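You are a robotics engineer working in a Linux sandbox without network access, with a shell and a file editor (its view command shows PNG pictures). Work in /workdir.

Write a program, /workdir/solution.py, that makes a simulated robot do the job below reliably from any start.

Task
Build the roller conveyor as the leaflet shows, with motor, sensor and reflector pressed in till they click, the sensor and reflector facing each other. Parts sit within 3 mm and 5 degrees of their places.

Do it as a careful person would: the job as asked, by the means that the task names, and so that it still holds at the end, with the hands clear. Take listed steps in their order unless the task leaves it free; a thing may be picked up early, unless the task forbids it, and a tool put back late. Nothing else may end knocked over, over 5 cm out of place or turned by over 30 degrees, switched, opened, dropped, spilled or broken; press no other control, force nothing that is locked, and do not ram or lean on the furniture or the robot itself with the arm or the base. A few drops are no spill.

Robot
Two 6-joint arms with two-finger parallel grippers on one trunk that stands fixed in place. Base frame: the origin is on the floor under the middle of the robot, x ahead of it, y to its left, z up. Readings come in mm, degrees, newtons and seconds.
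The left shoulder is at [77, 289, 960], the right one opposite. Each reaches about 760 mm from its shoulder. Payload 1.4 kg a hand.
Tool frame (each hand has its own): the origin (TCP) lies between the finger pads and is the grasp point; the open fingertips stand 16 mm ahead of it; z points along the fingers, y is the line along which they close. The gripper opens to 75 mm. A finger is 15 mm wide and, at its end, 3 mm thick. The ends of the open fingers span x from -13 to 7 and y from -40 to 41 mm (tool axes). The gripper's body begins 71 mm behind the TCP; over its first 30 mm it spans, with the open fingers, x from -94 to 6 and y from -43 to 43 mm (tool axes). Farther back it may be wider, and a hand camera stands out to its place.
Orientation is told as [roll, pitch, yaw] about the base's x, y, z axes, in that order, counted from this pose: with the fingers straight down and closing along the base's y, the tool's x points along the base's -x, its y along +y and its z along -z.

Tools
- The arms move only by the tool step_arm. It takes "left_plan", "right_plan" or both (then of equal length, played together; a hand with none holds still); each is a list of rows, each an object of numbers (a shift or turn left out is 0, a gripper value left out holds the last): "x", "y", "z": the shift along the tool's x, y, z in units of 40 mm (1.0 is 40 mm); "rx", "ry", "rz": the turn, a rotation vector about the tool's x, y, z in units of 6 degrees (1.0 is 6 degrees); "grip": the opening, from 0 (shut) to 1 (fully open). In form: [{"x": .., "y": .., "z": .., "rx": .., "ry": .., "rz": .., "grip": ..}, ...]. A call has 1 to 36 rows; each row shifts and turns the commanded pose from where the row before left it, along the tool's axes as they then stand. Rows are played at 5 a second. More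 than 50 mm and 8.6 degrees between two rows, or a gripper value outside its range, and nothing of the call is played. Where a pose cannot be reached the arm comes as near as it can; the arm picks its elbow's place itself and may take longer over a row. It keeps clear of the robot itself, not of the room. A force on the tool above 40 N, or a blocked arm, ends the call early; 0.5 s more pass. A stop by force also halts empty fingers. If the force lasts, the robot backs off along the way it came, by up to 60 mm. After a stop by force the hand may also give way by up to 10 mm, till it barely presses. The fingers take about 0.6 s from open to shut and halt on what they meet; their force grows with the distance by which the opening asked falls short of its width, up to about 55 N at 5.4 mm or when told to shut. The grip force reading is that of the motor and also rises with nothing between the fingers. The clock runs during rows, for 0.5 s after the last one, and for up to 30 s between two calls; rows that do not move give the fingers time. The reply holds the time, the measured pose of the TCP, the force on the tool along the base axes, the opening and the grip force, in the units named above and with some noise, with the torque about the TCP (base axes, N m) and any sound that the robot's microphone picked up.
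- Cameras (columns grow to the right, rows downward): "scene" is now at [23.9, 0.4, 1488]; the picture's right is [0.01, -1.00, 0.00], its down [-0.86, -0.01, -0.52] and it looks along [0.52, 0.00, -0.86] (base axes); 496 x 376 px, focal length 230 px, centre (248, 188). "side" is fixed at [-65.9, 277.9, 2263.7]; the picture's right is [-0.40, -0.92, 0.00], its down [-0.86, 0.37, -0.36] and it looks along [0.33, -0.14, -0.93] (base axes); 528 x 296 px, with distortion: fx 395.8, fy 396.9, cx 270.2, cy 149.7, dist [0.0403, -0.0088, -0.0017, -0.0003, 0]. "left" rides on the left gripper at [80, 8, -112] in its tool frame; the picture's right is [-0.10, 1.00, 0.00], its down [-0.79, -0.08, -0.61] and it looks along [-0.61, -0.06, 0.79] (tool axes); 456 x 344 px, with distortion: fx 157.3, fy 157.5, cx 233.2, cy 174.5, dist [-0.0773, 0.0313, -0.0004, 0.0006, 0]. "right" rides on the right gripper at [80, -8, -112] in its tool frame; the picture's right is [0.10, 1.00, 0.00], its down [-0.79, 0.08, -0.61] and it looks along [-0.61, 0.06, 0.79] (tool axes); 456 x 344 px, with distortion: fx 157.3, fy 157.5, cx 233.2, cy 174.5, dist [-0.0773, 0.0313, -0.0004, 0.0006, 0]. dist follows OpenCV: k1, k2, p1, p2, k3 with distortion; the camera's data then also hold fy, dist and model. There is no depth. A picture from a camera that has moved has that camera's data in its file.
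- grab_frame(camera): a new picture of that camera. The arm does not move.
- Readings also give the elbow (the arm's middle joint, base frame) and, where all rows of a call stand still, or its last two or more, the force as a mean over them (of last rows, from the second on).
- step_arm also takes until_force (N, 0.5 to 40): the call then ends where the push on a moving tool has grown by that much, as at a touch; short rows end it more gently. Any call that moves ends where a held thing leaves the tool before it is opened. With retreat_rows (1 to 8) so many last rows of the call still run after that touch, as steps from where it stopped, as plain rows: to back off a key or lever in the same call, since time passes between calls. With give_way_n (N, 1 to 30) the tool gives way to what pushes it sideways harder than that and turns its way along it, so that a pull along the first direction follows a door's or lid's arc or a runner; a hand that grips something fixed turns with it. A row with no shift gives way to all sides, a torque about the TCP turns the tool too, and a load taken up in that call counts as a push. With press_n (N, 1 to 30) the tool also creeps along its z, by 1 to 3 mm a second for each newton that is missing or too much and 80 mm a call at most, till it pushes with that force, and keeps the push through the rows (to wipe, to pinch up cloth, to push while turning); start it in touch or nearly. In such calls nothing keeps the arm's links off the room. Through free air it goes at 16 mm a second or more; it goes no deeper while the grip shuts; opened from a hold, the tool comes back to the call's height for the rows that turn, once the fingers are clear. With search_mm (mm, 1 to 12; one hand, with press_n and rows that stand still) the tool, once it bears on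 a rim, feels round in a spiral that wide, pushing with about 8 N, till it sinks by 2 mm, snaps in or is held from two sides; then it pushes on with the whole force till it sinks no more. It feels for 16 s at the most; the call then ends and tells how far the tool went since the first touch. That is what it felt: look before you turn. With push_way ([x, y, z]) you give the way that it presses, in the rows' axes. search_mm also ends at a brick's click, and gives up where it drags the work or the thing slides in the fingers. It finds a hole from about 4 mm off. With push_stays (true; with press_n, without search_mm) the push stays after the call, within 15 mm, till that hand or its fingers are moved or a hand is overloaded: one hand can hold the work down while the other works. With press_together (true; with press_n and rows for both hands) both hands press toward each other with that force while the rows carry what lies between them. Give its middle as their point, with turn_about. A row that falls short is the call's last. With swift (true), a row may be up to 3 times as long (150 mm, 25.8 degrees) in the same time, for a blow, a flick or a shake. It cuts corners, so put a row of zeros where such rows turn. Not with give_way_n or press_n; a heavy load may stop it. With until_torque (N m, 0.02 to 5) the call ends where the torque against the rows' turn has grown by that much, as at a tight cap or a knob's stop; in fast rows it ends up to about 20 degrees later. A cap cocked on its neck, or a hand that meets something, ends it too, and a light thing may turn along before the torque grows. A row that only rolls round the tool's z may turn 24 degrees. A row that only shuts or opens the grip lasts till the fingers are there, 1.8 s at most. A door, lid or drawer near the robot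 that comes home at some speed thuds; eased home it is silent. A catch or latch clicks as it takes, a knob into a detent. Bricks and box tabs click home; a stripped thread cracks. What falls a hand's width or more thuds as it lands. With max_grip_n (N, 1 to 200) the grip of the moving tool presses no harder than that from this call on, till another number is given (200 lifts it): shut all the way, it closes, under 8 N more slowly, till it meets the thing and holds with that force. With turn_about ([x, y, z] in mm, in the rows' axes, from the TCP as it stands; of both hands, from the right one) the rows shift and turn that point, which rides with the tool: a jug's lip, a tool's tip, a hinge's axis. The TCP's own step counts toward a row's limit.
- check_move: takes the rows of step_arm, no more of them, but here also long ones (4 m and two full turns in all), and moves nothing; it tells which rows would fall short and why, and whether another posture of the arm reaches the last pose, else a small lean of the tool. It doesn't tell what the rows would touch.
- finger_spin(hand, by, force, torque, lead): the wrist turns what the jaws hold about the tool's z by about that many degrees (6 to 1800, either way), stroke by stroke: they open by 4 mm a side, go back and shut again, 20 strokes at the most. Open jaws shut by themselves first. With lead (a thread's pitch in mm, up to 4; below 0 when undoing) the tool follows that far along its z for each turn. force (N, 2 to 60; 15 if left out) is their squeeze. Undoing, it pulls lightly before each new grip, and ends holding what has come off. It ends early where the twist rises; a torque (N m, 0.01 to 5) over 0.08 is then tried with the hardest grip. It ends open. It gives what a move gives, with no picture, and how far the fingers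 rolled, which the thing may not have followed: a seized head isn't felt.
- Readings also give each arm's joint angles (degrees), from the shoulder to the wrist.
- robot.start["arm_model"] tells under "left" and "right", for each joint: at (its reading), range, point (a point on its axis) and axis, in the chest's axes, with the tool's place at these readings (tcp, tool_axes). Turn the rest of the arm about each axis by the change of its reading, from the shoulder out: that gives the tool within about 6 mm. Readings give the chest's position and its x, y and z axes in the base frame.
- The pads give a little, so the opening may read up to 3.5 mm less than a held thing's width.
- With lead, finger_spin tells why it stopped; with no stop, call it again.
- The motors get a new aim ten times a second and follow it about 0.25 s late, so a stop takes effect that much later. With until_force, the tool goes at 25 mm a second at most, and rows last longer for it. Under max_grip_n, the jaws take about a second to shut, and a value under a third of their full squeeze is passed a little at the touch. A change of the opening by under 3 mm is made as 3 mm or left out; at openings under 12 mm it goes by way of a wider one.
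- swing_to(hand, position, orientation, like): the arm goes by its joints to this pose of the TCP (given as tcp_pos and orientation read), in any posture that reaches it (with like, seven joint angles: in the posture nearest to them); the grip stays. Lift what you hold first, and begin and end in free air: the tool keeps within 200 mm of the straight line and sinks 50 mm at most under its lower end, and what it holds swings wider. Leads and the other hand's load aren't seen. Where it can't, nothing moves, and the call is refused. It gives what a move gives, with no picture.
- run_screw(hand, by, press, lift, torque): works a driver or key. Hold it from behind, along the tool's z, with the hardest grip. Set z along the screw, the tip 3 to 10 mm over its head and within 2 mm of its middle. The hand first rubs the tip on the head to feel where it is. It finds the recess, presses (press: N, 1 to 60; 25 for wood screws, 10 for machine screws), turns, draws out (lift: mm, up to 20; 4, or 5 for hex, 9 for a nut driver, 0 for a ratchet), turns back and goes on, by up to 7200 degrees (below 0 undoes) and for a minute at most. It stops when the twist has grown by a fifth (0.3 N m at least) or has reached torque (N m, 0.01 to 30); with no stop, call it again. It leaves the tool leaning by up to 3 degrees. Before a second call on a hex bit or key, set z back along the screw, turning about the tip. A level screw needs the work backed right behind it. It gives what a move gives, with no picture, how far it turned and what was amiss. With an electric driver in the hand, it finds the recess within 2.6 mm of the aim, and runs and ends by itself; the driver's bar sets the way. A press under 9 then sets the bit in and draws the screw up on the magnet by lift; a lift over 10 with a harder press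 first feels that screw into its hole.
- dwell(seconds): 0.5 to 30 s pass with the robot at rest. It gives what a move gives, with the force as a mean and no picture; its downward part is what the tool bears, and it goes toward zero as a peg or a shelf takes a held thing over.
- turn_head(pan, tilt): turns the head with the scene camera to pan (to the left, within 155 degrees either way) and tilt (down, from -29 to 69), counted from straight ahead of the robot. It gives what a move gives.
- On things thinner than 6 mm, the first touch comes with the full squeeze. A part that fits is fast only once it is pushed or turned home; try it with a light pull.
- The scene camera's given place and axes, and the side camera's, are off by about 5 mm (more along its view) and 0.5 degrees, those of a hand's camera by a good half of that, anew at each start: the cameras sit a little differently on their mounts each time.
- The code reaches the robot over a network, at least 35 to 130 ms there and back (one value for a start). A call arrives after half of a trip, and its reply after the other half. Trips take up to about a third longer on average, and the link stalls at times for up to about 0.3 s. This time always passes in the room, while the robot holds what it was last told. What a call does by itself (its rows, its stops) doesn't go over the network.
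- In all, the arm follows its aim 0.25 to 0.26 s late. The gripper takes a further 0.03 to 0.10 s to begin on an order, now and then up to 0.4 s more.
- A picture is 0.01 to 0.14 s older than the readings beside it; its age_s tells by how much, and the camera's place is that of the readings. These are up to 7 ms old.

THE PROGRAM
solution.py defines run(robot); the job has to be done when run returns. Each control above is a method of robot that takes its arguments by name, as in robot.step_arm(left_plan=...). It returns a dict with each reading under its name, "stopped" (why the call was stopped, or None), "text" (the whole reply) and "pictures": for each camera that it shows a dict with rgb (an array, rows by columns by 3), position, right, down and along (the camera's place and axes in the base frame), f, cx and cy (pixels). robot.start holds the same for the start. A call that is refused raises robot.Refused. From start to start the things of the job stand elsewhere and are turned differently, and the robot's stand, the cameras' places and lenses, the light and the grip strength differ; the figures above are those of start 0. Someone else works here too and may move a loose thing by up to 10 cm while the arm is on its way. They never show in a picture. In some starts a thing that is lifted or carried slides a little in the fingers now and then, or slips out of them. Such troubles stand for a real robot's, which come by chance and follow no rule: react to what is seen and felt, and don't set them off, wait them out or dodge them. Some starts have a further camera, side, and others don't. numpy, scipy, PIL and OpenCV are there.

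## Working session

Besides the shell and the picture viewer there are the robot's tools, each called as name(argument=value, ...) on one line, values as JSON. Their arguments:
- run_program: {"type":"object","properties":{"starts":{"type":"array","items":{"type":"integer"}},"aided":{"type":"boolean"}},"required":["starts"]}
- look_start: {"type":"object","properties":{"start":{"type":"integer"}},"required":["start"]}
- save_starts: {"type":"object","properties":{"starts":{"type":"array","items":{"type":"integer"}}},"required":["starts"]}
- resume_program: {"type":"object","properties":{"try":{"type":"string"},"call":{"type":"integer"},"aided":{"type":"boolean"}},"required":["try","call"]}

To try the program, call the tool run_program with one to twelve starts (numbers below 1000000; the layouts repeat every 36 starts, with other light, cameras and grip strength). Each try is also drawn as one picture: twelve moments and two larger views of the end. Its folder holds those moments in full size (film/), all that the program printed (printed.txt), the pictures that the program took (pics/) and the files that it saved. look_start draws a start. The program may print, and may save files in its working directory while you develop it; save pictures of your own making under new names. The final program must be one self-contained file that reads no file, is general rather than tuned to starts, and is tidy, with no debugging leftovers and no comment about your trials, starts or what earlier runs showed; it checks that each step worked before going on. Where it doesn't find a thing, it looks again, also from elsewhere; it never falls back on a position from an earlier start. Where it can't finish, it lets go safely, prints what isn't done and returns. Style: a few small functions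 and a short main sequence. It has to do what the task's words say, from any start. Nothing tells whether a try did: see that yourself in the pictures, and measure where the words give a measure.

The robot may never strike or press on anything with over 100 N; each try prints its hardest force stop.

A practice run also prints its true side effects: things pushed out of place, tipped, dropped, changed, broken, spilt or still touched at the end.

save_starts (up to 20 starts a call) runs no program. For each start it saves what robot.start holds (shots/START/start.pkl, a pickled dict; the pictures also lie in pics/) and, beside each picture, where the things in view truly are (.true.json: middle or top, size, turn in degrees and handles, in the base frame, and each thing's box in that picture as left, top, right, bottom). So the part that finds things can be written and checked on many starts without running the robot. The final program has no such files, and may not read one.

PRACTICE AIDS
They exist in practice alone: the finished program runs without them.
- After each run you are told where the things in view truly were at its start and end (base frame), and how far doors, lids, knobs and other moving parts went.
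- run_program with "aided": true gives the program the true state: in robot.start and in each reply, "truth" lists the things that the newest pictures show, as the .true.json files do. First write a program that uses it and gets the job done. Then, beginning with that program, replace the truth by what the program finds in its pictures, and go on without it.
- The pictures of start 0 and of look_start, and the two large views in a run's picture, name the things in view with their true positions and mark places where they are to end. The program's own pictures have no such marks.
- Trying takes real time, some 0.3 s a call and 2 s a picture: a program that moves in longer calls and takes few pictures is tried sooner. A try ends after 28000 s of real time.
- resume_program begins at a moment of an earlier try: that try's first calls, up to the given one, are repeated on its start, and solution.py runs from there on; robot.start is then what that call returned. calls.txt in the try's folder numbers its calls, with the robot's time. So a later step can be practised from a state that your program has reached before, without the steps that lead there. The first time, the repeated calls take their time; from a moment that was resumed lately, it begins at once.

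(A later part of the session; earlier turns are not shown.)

```bash
cd /workdir; sed -n 531,1180p dev/final.py | head -c 29500
```

```text
SWEPT = 6.0                                      # room, in mm, that the bulky parts of an arm keep


def finger_balls(opening):
    """Balls [x, y, z, radius] that fill the fingers; FINGER holds their z, back edge and thickness."""
    balls = np.array([(x, side, z, thick / 2) for z, back, thick in FINGER for side in (-1, 1)
                      for x in np.linspace(back + thick / 2, 5.5 - thick / 2, int((5 - back) / max(thick, 7)) + 2)])
    balls = np.tile(balls, np.shape(opening) + (1, 1))
    balls[..., 1] *= np.expand_dims(opening, -1) / 2 + balls[..., 3]
    return balls


BODY_BALLS = np.array([(x, y, z, 13) for x in range(-84, 0, 20) for y in (-32, -11, 11, 32) for z in (-68, -92)]
                      + [(80, 0, -112, 20), (55, 0, -120, 14), (30, 0, -120, 14), (-44, 0, -130, 45)], float)
BULKY = 7 + len(BODY_BALLS)                      # so many of an arm's balls are not its fingers'


def moved(T, balls):
    centres = apply(T, balls[..., :3])
    return np.concatenate([centres, np.broadcast_to(balls[..., 3:], centres.shape[:-1] + (1,))], -1)


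def arm_balls(chain, q, opening):
    """Balls that fill the arm from the elbow to the fingertips."""
    F = chain.frames(q)
    links = [moved(F[..., 2, :, :], np.array([(x, 0, 60.0, 45) for x in range(60, 250, 45)])),
             moved(F[..., 4, :, :], np.array([(0, 0, 0.0, 42), (45, 0, 0, 38)])), moved(F[..., 6, :, :], BODY_BALLS)]
    links = np.concatenate(links, -2) + [0, 0, 0, SWEPT]
    return np.concatenate([links, moved(F[..., 6, :, :], finger_balls(opening))], -2)


def clearance(balls, things, floor=TABLE):
    """The least gap from each set of balls to the table and these things, if it is under 60 mm."""
    P, r = balls[..., :3].reshape(-1, 3), balls[..., 3].ravel()
    gaps = np.minimum(P[:, 2] - floor - r, 60)
    for thing in things:
        local, bulk = apply(inv(thing.pose), P), thing.kind.bulk
        reach = (np.abs(bulk[:, :3]) + bulk[:, 3:6] + bulk[:, 6:]).max(0)
        near = np.flatnonzero((np.abs(local) - reach).max(1) - r < gaps)
        for box in bulk:
            d = np.abs(local[near] - box[:3]) - box[3:6]
            gaps[near] = np.minimum(gaps[near], norm(np.maximum(d, 0), axis=1) + np.minimum(d.max(1), 0) - box[6] - r[near])
    return gaps.reshape(balls.shape[:-1]).min(-1)


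def screened(eyes, points, things):
    """The share of these points that the things' bulk hides from each eye."""
    hidden = np.zeros((len(eyes), len(points)), bool)
    for thing in things:
        a, b = apply(inv(thing.pose), eyes)[:, None], apply(inv(thing.pose), points)
        for box in thing.kind.bulk:
            t = np.array([(box[:3] + side * (box[3:6] + 0.8 * box[6]) - a) / (b - a + 1e-9) for side in (-1, 1)])
            hidden |= np.maximum(t.min(0).max(-1), 0) < np.minimum(t.max(0).min(-1), 0.98)
    return hidden.mean(1)


GUARDED = np.array([(91, 9, -122, 20, 0), (0, 18, -57, 24, 1), (-36, 0, -52, 53, 0), (-80, 21, -78, 37, 0), (-79, 4, -64, 38, 1),
                    (-1, -4, 9, 25, 1), (1, 7, -29, 24, 1), (-52, 0, -125, 47, 0)], float)      # balls; some ride on a finger
KEEP_OUT = Thing(Bulk(np.array([(0, 0, 827, 147, 430, 27, 0)])), np.eye(4))
UPPER_ARM = Thing(Bulk(np.array([(0, 0, 132, 0, 0, 132, 40)])), np.eye(4))


def off_mount(arm, q, openings):
    """The gap from a hand to the robot's mount and its own upper arm, by the robot's reckoning. It refuses to close that."""
    balls = GUARDED[:, :4] + np.multiply.outer(np.outer(openings / 2, GUARDED[:, 4]), [0, 1, 0, 0])
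    F = arm.model.frames(arm.as_read(q))
    balls = moved(F[..., 6, :, :], np.hstack([balls, balls * [1, -1, 1, 1]]))
    return np.minimum(clearance(balls, [KEEP_OUT], 0), clearance(moved(inv(F[..., 1, :, :]), balls), [UPPER_ARM], -np.inf))


def strain(chain, q):
    """Grows as joints come near their limits or the arm gets straight; infinite beyond."""
    low = np.maximum(chain.low + 5, [-100, -35, -66, -180, -70, -180])
    room = np.minimum(q - low, np.minimum(chain.high - 5, [100, 100, 80, 0, 70, 180]) - q)
    cost = np.maximum(1 - room / [18, 18, 21, 18, 18, 18], 0) ** 2 @ [4, 4, 24, 4, 4, 4] + (q[..., 5] / 120) ** 2 / 2
    return np.where((room > 0).all(-1), cost, np.inf)


def effort(arm, poses, openings, things, safety=0.8, slope=0.62):
    """The cost of having the tool at these poses: strain, and nearness to things."""
    q = arm.chain.solve(poses).reshape(-1, 6)
    openings = np.broadcast_to(openings, poses.shape[:-2]).ravel()
    cost = strain(arm.chain, q)
    cost[np.abs(poses[..., 2, 1]).ravel() > slope] = np.inf      # one finger would be under the part
    reached = np.flatnonzero(np.isfinite(cost))
    shaky = [t for t in things if t.kind in (FRAME, STOP, *POSTS) and not t.fitted]
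    for some in np.split(reached, range(500, len(reached), 500)):
        balls = arm_balls(arm.chain, q[some], openings[some])
        gaps = clearance(balls, things) - safety
        cost[some] += np.where(gaps > -3, 3 * np.maximum(1 - gaps / 4.2, 0) ** 2 - 12 * np.minimum(gaps, 0), np.inf)
        some, bulky = some[gaps > -3], balls[gaps > -3, :BULKY]
        way_down = np.hstack([bulky + [0, 0, height, 0] for height in (0, 30, 60)])
        cost[some] += 18 * np.maximum(1 - clearance(way_down, shaky, 0) / 22, 0) ** 2
        some = some[(bulky[..., 0] - bulky[..., 3]).min(1) < 230]
        way_down = arm.chain.solve(shift([0, 10, 20], 0, [0, 40, 80])[:, None] @ poses.reshape(-1, 4, 4)[some])
        gaps = np.fmin.reduce(off_mount(arm, way_down, openings[some]))
        cost[some] += 14 * np.fmax(1 - gaps / 18, 0) ** 2 + 6 * np.fmax(7 - gaps, 0)
    return cost.reshape(poses.shape[:-2])


# ---------------------------------------------------------------- which grasp takes a part to its place

REGRASP, HAND_OVER = 6.0, 30.0                   # the costs of setting a part down again and of passing it to the other hand

Take = namedtuple('Take', 'cost arm grasp tool opening')


def opened(width, margin):
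    return np.minimum(width + 2 * margin, 75)


def best_take(arms, part, after, things, slack=None):
    """The cheapest way to grasp the part, given what each arm and grasp will cost afterwards."""
    kind, best = part.kind, Take(np.inf, arms[0], 0, None, None)
    exact, fitted = part.pose @ kind.grips, [t for t in things if t.fitted and norm(t.middle - part.middle) < 250]
    pads = exact @ shift(z=PAD)
    about = flat(*pads[:, :3, 3].T, np.degrees(np.arctan2(pads[:, 0, 1], -pads[:, 1, 1])))
    drawbacks = kind.costs + 8 * screened((exact @ shift(80, 0, -112))[:, :3, 3], part.spots(), things)
    np.add.at(drawbacks, part.failed, 3)
    for lean, skew, extra in slack or kind.slack:
        tools = about @ turn('z', skew) @ turn('x', lean) @ inv(about) @ exact
        for (arm, later), (margin, penalty) in itertools.product(zip(arms, after), ((10, 0), (5, 1))):
            cost = later + drawbacks + extra + penalty
            worth = np.flatnonzero(cost < best.cost)
            wide = opened(kind.widths[worth], margin + abs(skew) / 3 + abs(lean) / 5)
            cost = cost[worth] + effort(arm, tools[worth], wide, things + [part])
            for opening in np.linspace(wide, kind.widths[worth], 4)[1:]:
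                cost[clearance(moved(tools[worth], finger_balls(opening)), fitted, 0) < -2] = np.inf
            if (cost < best.cost).any():
                i = cost.argmin()
                best = Take(cost[i], arm, worth[i], tools[worth[i]], wide[i])
    return best


def put_costs(arms, kind, places, things):
    """The cost of letting go at each of these poses of the part, by place, arm and grasp."""
    return np.stack([effort(arm, places[:, None] @ kind.grips, opened(kind.widths, 4), things) for arm in arms], 1)


def free_places(part, things, rim):
    """Poses in which the part could be set down: for each turn and each strip of the table, where there is most room."""
    x, y = np.moveaxis(np.mgrid[250:601:25, -475:575:25], 0, -1).reshape(-1, 7, 6, 2).swapaxes(0, 1).reshape(7, -1, 2).T
    planes, balls, places = Solid('table', rim[::20, :2], 0, 1).planes[:-2], part.kind.balls, [np.zeros((0, 4, 4))]
    rests = [r for r in part.kind.rests if r[2, 2] > 0.9 or r[2, 2] > part.pose[2, 2] - 0.5 and norm(r[2, :3] - part.pose[2, :3]) < 1.7]
    for rest, yaw in itertools.product(rests, range(0, 360, 30)):
        poses = flat(x, y, TABLE, yaw) @ rest
        spread = moved(poses, balls[::len(balls) // 24])
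        room = clearance(spread, things, 0)
        inside = (planes[:, 3] - apply(poses, balls[::len(balls) // 12, :3]) @ planes[:, :3].T).min((-1, -2))
        worth = np.where((room > 18) & (inside > 35), room + np.minimum(inside, 80) / 4 - np.hypot(x - 370, y) / 8, -np.inf)
        places.append(poses[worth.argmax(0), np.arange(7)][np.isfinite(worth.max(0))])
    return np.concatenate(places)


class Plan:
    """What it costs to bring a part to one of its seats, from each way of holding it."""

    def __init__(self, cell, part, seats, entry):
        self.arms, self.things, self.rim = cell.arms, cell.besides(part), cell.rim
        self.part, self.seats, self.entry = part, seats, entry
        grips, openings = part.kind.grips, opened(part.kind.widths, 4)
        self.seated = np.array([self.seating(arm, grips, openings).min(0) for arm in self.arms])

    def seating(self, arm, tools, openings, safety=0.8):
        """The cost of putting the part in, by seat and grasp."""
        poses = self.seats[:, None] @ tools
        above = arm.chain.solve(shift(z=self.entry) @ poses)
        loose = 4 * (openings > 50)      # held by its ends, a part may roll in the fingers
        hidden = screened((poses @ arm.mount)[..., :3, 3].reshape(-1, 3), Thing(self.part.kind, self.seats[0]).spots(), self.things)
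        blind = 30 * np.maximum(hidden.reshape(above.shape[:-1]) - 0.55, 0)
        return effort(arm, poses, openings, self.things, safety) + strain(arm.chain, above) / 2 + loose + blind

    def detours(self):
        """Poses for letting go over the table, the cost of going on from each, and the cost of that way by grasp."""
        kind, spots = self.part.kind, free_places(self.part, self.things, self.rim)
        again = put_costs(self.arms, kind, spots, self.things) + kind.costs + REGRASP
        places = np.concatenate([spots @ tip for tip, _ in kind.tips])
        extra = np.repeat([cost for _, cost in kind.tips], len(spots))
        puts, held = put_costs(self.arms, kind, places, self.things), np.inf
        for _ in range(3):
            onward = np.tile((again + np.minimum(held, self.seated)).min((1, 2)), len(kind.tips)) + extra
            held = (puts + onward[:, None, None]).min(0, initial=np.inf)
        return places, onward, held

    def take(self, without=None):
        """The grasp to begin with: one that also suits a seat, or else one that leads there by way of the table."""
        things = [t for t in self.things if t is not without]
        take = best_take(self.arms, self.part, self.seated, things)
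        if take.cost > REGRASP + 3:
            take = best_take(self.arms, self.part, np.minimum(self.seated, self.detours[2]), things)
        if take.tool is None and self.part.kind is MOTOR:
            take = best_take(self.arms, self.part, np.minimum(self.seated, self.detours[2]), things, GIVE_FAR)
        if take.cost > HAND_OVER and self.part.kind.falls and self.part.pose[2, 2] < 0.9:
            take = min(take, best_take(self.arms, self.part, (HAND_OVER, HAND_OVER), things), key=lambda t: t.cost)
        return take

    def meeting(self, arm):
        """A pose in the air in which the other hand can best take the part from this one, and its grasp."""
        kind, other = self.part.kind, arm.partner
        x, y, z, yaw, roll = (v.ravel() for v in np.meshgrid((330, 420), (-90, 0, 90), (110, 170), range(0, 360, 20), (-55, -40, 40, 55)))
        poses = flat(x, y, TABLE + z, yaw) @ turn('x', roll)
        giving = effort(arm, poses @ inv(arm.hold), arm.width, self.things, 15, 0.85) + z / 60
        giving[clearance(moved(poses, kind.balls[::4]), self.things) < 25] = np.inf
        onward = np.minimum(self.seated, self.detours[2])[self.arms.index(other)] + kind.costs
        useful, best = np.flatnonzero(np.isfinite(onward)), (np.inf, None, None)
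        for i in np.argsort(giving)[:60]:
            if giving[i] < best[0]:
                tools, body = poses[i] @ kind.grips[useful], arm.body([arm.chain.solve(poses[i] @ inv(arm.hold))])
                cost = giving[i] + onward[useful] + effort(other, tools, 50, self.things, 15, 0.85)
                cost += strain(other.chain, other.chain.solve(tools @ shift(z=-60)))
                for j in np.flatnonzero(cost < best[0]):
                    room = clearance(arm_balls(other.chain, other.chain.solve(tools[j]), 50), [body], 0)
                    best = min(best, (cost[j] + 40 * (1 - room / 60) ** 2, i, useful[j]))
        if np.isinf(best[0]):
            raise Trouble(f'no way to pass the {kind.name} to the other hand')
        return poses[best[1]], best[2]
# ---------------------------------------------------------------- fitting shapes to the edges in pictures

def camera_pose(picture):
    u, _, v = np.linalg.svd(np.array([picture[k] for k in ('right', 'down', 'along')]).T)
    T = shift(*picture['position'])
    T[:3, :3] = u @ v
    return T


class View:
    """A picture with its camera, and a mask of the pixels that show the room."""

    def __init__(self, picture):
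        self.rgb, self.pose = picture['rgb'], camera_pose(picture)
        self.f = np.array([picture['f'], picture.get('fy', picture['f'])])
        self.centre = np.array([picture['cx'], picture['cy']]) - 0.5
        self.dist = np.array(picture.get('dist', np.zeros(5)), float)
        self.grounds = ['table']      # the colours against which things are looked for
        self.light = cv2.GaussianBlur(255 * (self.rgb.astype(np.float32) / 255) ** 2, (0, 0), 0.6)
        rows, columns = np.indices(self.rgb.shape[:2])
        self.mask = np.uint8(norm((np.dstack([columns, rows]) - self.centre) / self.f, axis=2) < 1.25)
        self.mask[:3] = self.mask[-3:] = self.mask[:, :3] = self.mask[:, -3:] = 0

    def pixels(self, points, pose=None):
        x, y, z = np.moveaxis(apply(inv(self.pose if pose is None else pose), points), -1, 0)
        x, y = np.clip(np.array([x, y]) / np.maximum(z, 1e-3), -9, 9)
        r = np.minimum(x * x + y * y, 4)
        k1, k2, p1, p2, k3 = self.dist
        g = 1 + r * (k1 + r * (k2 + r * k3))
        return np.stack([x * g + 2 * p1 * x * y + p2 * (r + 2 * x * x),
                         y * g + p1 * (r + 2 * y * y) + 2 * p2 * x * y], -1) * self.f + self.centre

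    def outline(self, points, mask, value=0, grow=2):
        """Paint the outline of a convex body into a mask."""
        hull = cv2.convexHull(self.pixels(points).round().astype(np.int32))
        cv2.fillConvexPoly(mask, hull, value)
        cv2.polylines(mask, [hull], True, value, 2 * grow + 1)

    def cover(self, balls):
        """Mask out what lies behind these balls."""
        star = np.array(list(itertools.product((-1, 0, 1), repeat=3)))
        star = star / np.maximum(norm(star, axis=1), 1)[:, None]
        for ball in balls[apply(inv(self.pose), balls[:, :3])[:, 2] > balls[:, 3] + 10]:
            self.outline(ball[:3] + (ball[3] + 2) * star, self.mask, grow=1)


def sample(image, pixels, how=cv2.INTER_LINEAR):
    grid = np.atleast_3d(pixels.T).T if pixels.ndim == 2 else pixels
    values = cv2.remap(image, np.ascontiguousarray(grid, np.float32), None, how) if pixels.size else image[:1, :0]
    return values[0] if pixels.ndim == 2 else values


def unhidden(view, points, things):
    """Which of these points the camera can see past the hand and the things."""
    seen = sample(view.mask, view.pixels(points), cv2.INTER_NEAREST) > 0
    for thing in things:
        shape, back = thing.kind.shape, inv(thing.pose)
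        eye, local = (back @ view.pose)[:3, 3], apply(back, points)
        rays = (local - eye) / norm(local - eye, axis=1)[:, None]
        near = np.flatnonzero(seen & (norm(np.cross(rays, shape.middle - eye), axis=1) < shape.radius))
        if len(near):
            seen[near] = ~shape.hides(eye, local[near])
    return seen


Edges = namedtuple('Edges', 'points tangents lengths sizes')


def visible_edges(view, group, others=()):
    """The edge points of a group of things that show in a view. Creases count less than outlines."""
    rows = []
    for thing in group:
        shape = thing.kind.shape
        a, b = (((inv(thing.pose) @ view.pose)[:3, 3] - shape.points) * shape.normals).sum(-1)
        shown = np.where(shape.smooth, a * b < 0, (a > 0) | (b > 0))
        rows.append(np.c_[apply(thing.pose, shape.points), shape.tangents @ thing.pose[:3, :3].T, shape.lengths,
                          np.where((a * b < 0) | shape.drawn, 1, 0.3)][shown])
    rows = np.concatenate(rows)
    rows = rows[unhidden(view, rows[:, :3], [*group, *others])]
    return Edges(rows[:, :3], rows[:, 3:6], rows[:, 6], rows[:, 7])


def nearest_edge(view, pixels, normals, blur):
    """How far along each normal the likeliest edge lies, and how far to trust it."""
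    steps = np.arange(-int(2.5 * blur + 2), int(2.5 * blur + 2) + 0.1, 0.5)
    lines, aside = pixels[:, None] + steps[:, None] * normals[:, None], normals[:, None, ::-1] * [-1.2, 1.2]
    light = sum(sample(view.light, lines + k * aside) for k in (-1, 0, 1)) / 3
    slope = norm(light[:, 2:] - light[:, :-2], axis=2) / 1.73
    a, b, c = slope[:, :-2], slope[:, 1:-1], slope[:, 2:]
    peak = (b > a) & (b >= c)
    offsets = steps[2:-2] + 0.25 * peak * (c - a) / np.maximum(2 * b - a - c, 1e-6)
    contrast = b / (2 * light[:, 2:-2].mean(2) + 12.5)
    trust = peak * contrast ** 2 / (contrast ** 2 + 0.035 ** 2) * np.exp(-0.5 * (offsets / blur) ** 2)
    rank = trust * np.sqrt(contrast)
    best = np.arange(len(rank)), rank.argmax(1)
    return offsets[best], trust[best] * rank[best] / (rank.sum(1) + 1e-9)


Match = namedtuple('Match', 'slopes offsets weights size')


def match(view, edges, motion, frame, blur):
    """Compare edge points, moved by a motion, with the picture. Slopes are pixels per twist of the moved frame."""
    if not len(edges.points):
        return Match(np.zeros((0, 6)), np.zeros(0), np.zeros(0), 0.0)
    local, frame = apply(inv(frame), edges.points), motion @ frame
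    pixels = view.pixels(apply(frame, local + 0.1 * np.eye(4)[:, None, 1:]))
    pixels, slopes = pixels[0], np.moveaxis(pixels[1:] - pixels[0], 0, -1) * 10
    along = (slopes @ (edges.tangents @ (inv(motion) @ frame)[:3, :3])[..., None])[..., 0]
    scale = norm(along, axis=1) + 1e-9
    normals = along[:, ::-1] * [1, -1] / scale[:, None]
    offsets, trust = nearest_edge(view, pixels, normals, blur)
    across, sizes = (normals[:, None] @ slopes)[:, 0], edges.sizes * np.minimum(scale * edges.lengths / 3, 1.5)
    return Match(np.c_[across, np.cross(local, across)], offsets, trust * sizes, sizes.sum())


Fit = namedtuple('Fit', 'motion quality size information')
COARSE, FINE = (5, 5, 3.5, 3.5, 2.5, 2, 1.4, 1, 1), (2, 1.4, 1.4, 1, 1, 1)


def doubt(view, frame):
    """The covariance that remains however many edges one view matches: mostly of the distance."""
    sight = np.r_[(inv(frame) @ view.pose)[:3, 3], 0, 0, 0]
    return np.diag(np.repeat([0.3, 0.017], 3) ** 2) + np.outer(sight, sight) * 0.02 ** 2


def fit(views, group, frame, leeway, blurs=FINE, others=(), edges=None, wary=False):
    """The motion that lays a group of things onto their edges in the views.

    The leeway tells how far, in mm and degrees along the axes of the frame, the group is likely to be off."""
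    prior, state = np.diag(1 / (np.array(leeway) * np.repeat([1, np.pi / 180], 3)) ** 2), np.eye(4)
    edges = edges or [visible_edges(view, group, others) for view in views]
    for blur in blurs:
        matches = [match(view, e, frame @ state @ inv(frame), frame, blur) for view, e in zip(views, edges)]
        information, pull = np.zeros((6, 6)), -prior @ untwist(state)
        for view, m in zip(views, matches):
            weighted = m.slopes.T * m.weights / blur ** 2
            weighted = np.linalg.solve(np.eye(6) + wary * weighted @ m.slopes @ doubt(view, frame), weighted)
            information, pull = information + weighted @ m.slopes, pull + weighted @ m.offsets
        state = state @ twist(np.linalg.solve(information + prior, pull))
    size = sum(m.size for m in matches)
    return Fit(frame @ state @ inv(frame), sum(m.weights.sum() for m in matches) / (size + 1e-9), size, information)
# ---------------------------------------------------------------- an arm with its camera

def finger_edges(opening):
    """Points on the fingers' outlines, in the tool's frame."""
    rows = []
    for a, b, count in (((4.9, 2.9, 16), (5.3, 7.7, -11.3), 6), ((5.3, 7.7, -11.3), (5.4, 22.9, -48), 10),
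                        ((-12.2, -0.14, 8.8), (-49, 1.9, -32), 12)):
        for side in (1, -1):
            ends = (np.array([a, b]) + [0, opening / 2, 0]) * [1, side, 1]
            step = (ends[1] - ends[0]) / count
            rows += [np.r_[ends[0] + (k + 0.5) * step, step / norm(step), norm(step), 1] for k in range(count)]
    rows = np.array(rows)
    return Edges(rows[:, :3], rows[:, 3:6], rows[:, 6], rows[:, 7])


SHOULDER, WRIST = np.eye(6)[[1, 5]]
SCATTER = np.array([0.08, 0.15, 0.18, 0.14, 0.08, 0.08])     # degrees by which a joint misses a small move


class Arm(Drive):
    """An arm whose readings are corrected by what its camera has seen. Poses and joints here are the true ones."""

    def __init__(self, robot, side):
        super().__init__(robot, side)
        self.chain = Chain(robot.start, side)
        self.mount = inv(self.model.pose(self.reading)) @ camera_pose(robot.start['pictures'][side])
        self.errors = np.zeros(24)    # joint offsets, their sag under the arm's weight, camera's and base's misplacement
        self.table = None            # the table's colour to this camera
        self.load = None             # the thing in the hand
        self.grasp = None            # which of its grasps that is
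        self.hold = None             # its pose in the tool's frame
        self.partner = None          # the other arm

    def true_joints(self, q, errors=None):
        errors = self.errors if errors is None else errors
        weight = self.model.levers(q, (self.model.pose(q) @ shift(-40, 0, -90))[..., :3, 3])[..., 2]
        return q + errors[:6] + errors[6:12] * weight / 400

    def camera(self, q, errors=None):
        errors = self.errors if errors is None else errors
        base = self.model.place @ twist(errors[18:]) @ inv(self.model.place)
        return base @ self.model.pose(self.true_joints(q, errors)) @ twist(errors[12:18]) @ self.mount

    def as_read(self, joints):
        q = joints - self.errors[:6]
        return q + joints - self.true_joints(q)

    @property
    def joints(self):
        return self.true_joints(self.q)

    @property
    def pose(self):
        return self.chain.pose(self.joints)

    @property
    def held(self):
        return self.pose @ self.hold

    def balls(self, postures):
        return arm_balls(self.chain, np.array(postures), np.full(len(postures), self.width + 2))

    def room(self, postures, opening, things):
        """The least gap to the things in each posture."""
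        openings = np.full(len(postures), opening)
        return np.minimum(clearance(arm_balls(self.chain, postures, openings), things),
                          np.maximum(off_mount(self, postures, openings) - 3, 0.5))

    def body(self, postures, margin=0):
        """The room that this arm takes up in some postures, as a thing for the other arm to keep clear of."""
        upper = moved(self.chain.frames(postures[0])[1], np.array([(0, 0, z, 55.0) for z in (90, 180, 264)]))
        balls = np.r_[upper, self.balls(postures)[:, np.r_[:BULKY, BULKY:115:4]].reshape(-1, 4)]
        return Thing(Bulk(np.c_[balls[:, :3], 0 * balls[:, :3], balls[:, 3] + margin]), np.eye(4))

    def look(self):
        """A view from the hand's camera, with both hands masked out."""
        view = View(self.robot.grab_frame(camera=self.side)['pictures'][self.side])
        q = self.model.solve(view.pose @ inv(self.mount))
        self.accept(q if np.abs(q - self.reading).max() < 3 else self.reading)
        view.q, view.opening, view.pose = self.q, self.width, self.camera(self.q)
        for side in (1, -1):
            finger = [(x, side * (self.width / 2 + y), z) for z, back, thick in [(16, -6, 3)] + FINGER[3:] + [(-58, -94, 26)]
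                      for x in (back, 5.5) for y in (0, thick)]
            view.outline(apply(self.pose, np.array(finger)), view.mask, grow=1)
        view.outline(apply(self.pose, box('black', (-94, 8), 46, (-101, -55)).corners), view.mask)
        view.cover(self.partner.balls([self.partner.joints])[0])
        return view

    def joints_for(self, poses):
        joints = self.chain.solve(np.array(poses))
        if np.isnan(joints).any():
            raise Trouble(f'the {self.side} arm does not reach')
        return joints

    def glide(self, poses, bend=None, pace=3):
        """Move the tool through these poses, by so many degrees a row at most. In quick turns the wrist falls behind."""
        self.follow(self.as_read(np.array(paced([self.joints, *self.joints_for(poses)], pace))), bend=bend)

    def pressing(self, force):
        """The bend of the joints that makes the held part push with this force."""
        return self.bend(np.array(force, float), self.hold[:3, 3])

    def miss(self, goal, point):
        """The twist, about a point, that is still wanting to a pose."""
        return untwist(shift(*-point) @ goal @ inv(self.pose) @ shift(*point))

    def nudge(self, goal, point, within, arms, way=(0, 0, 1)):
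        """Move the tool towards a pose, as judged at a point, with those joints that are worth their scatter.

        Turns count with the arms as levers; a miss along the way on which the tool will come down counts little.
        Return False if it is near enough already."""
        scale = np.diag([1, 1, 0.5 if way[2] == 1 else 0.2, *arms])
        scale[:2, 2] = -np.divide(way[:2], way[2])
        levers, miss = scale @ self.chain.levers(self.joints, point).T * np.pi / 180, scale @ self.miss(goal, point)
        if norm(miss) < within:
            return False
        options = []
        for used in np.array(list(itertools.product((0, 1), repeat=6))[1:]):
            step = np.linalg.lstsq(levers * used, miss, rcond=None)[0]
            options.append((norm(levers @ step - miss) ** 2 + norm(levers * used * SCATTER) ** 2, step))
        self.follow(paced([self.q, self.q + min(options, key=lambda option: option[0])[1]], 3))
        return True

    def settle(self, goal, within, arms=(20, 20, 20)):
        for round_ in range(5):
            self.nudge(goal, goal[:3, 3], within * max(1, round_ - 1), arms)

    def rub(self, force):
        """Press the held part down while a growing sideways force circles round, so that it finds its way in."""
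        angles, sizes = np.arange(30) * 0.63, np.r_[np.linspace(1, 2.6, 27), 1.5, 0.5, 0]
        self.push(*[self.pressing((size * np.cos(a), size * np.sin(a), -force)) + WRIST * size * np.sin(1.5 * a) / 3
                    for a, size in zip(angles, sizes)])

    def dip(self, depth, point):
        """Lower a point on the tool by the shoulder alone. The other joints stay stuck, so the way is exact."""
        angle = np.degrees(-depth / self.chain.levers(self.joints, point)[1, 2])
        self.follow(np.linspace(self.q, self.q + SHOULDER * angle, 5)[1:], bend=0)

    def over(self, tool, height):
        """The pose at a height over a tool pose, drawn in if need be."""
        return self.chain.pose(self.raised(self.joints_for(tool), tool[2, 3] + height)[-1]) if height > 0 else shift(z=height) @ tool

    def rise(self, height, opening=None):
        path = self.raised(self.joints, self.pose[2, 3] + height)
        self.follow(self.as_read(np.array(paced(path, 3))), opening)
        if self.lost:
            self.swing(self.q)

    def raised(self, joints, height):
        """Postures that lift the tool to a height: straight, but drawn in if the arm is too short, or out from the mount."""
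        T, path = self.chain.pose(joints), [joints]
        inward = self.chain.base[:2] - T[:2, 3]
        for rise in np.linspace(0, height - T[2, 3], max(0, int(np.ceil((height - T[2, 3]) / 35))) + 1)[1:]:
            pulls = np.r_[np.outer(np.arange(0, 200, 3), inward / norm(inward)), np.outer(np.arange(2, rise / 3, 2), (1, 0))]
            options = np.clip(self.chain.solve(shift(*pulls.T, rise) @ T), self.chain.low + 4, self.chain.high - 4)
            bent = options[:, 2] > min(joints[2] + rise / 10, -54)
            if bent.any():
                worth = np.minimum(off_mount(self, options[bent], np.full(bent.sum(), self.width)), 13) - norm(pulls[bent], axis=1) / 5
                path.append(options[bent][worth.argmax()])
        return path

    def tucked(self, joints):
        T = shift(*self.chain.base[:2], 0) @ turn('z', joints[0]) @ flat(340, 0, TABLE + 250, joints[5] * -1) @ DOWN
        return self.chain.solve(T)

    def route(self, goal, things):
        """The lowest way to these joints on which the arm and its load keep clear of all things."""
   
```

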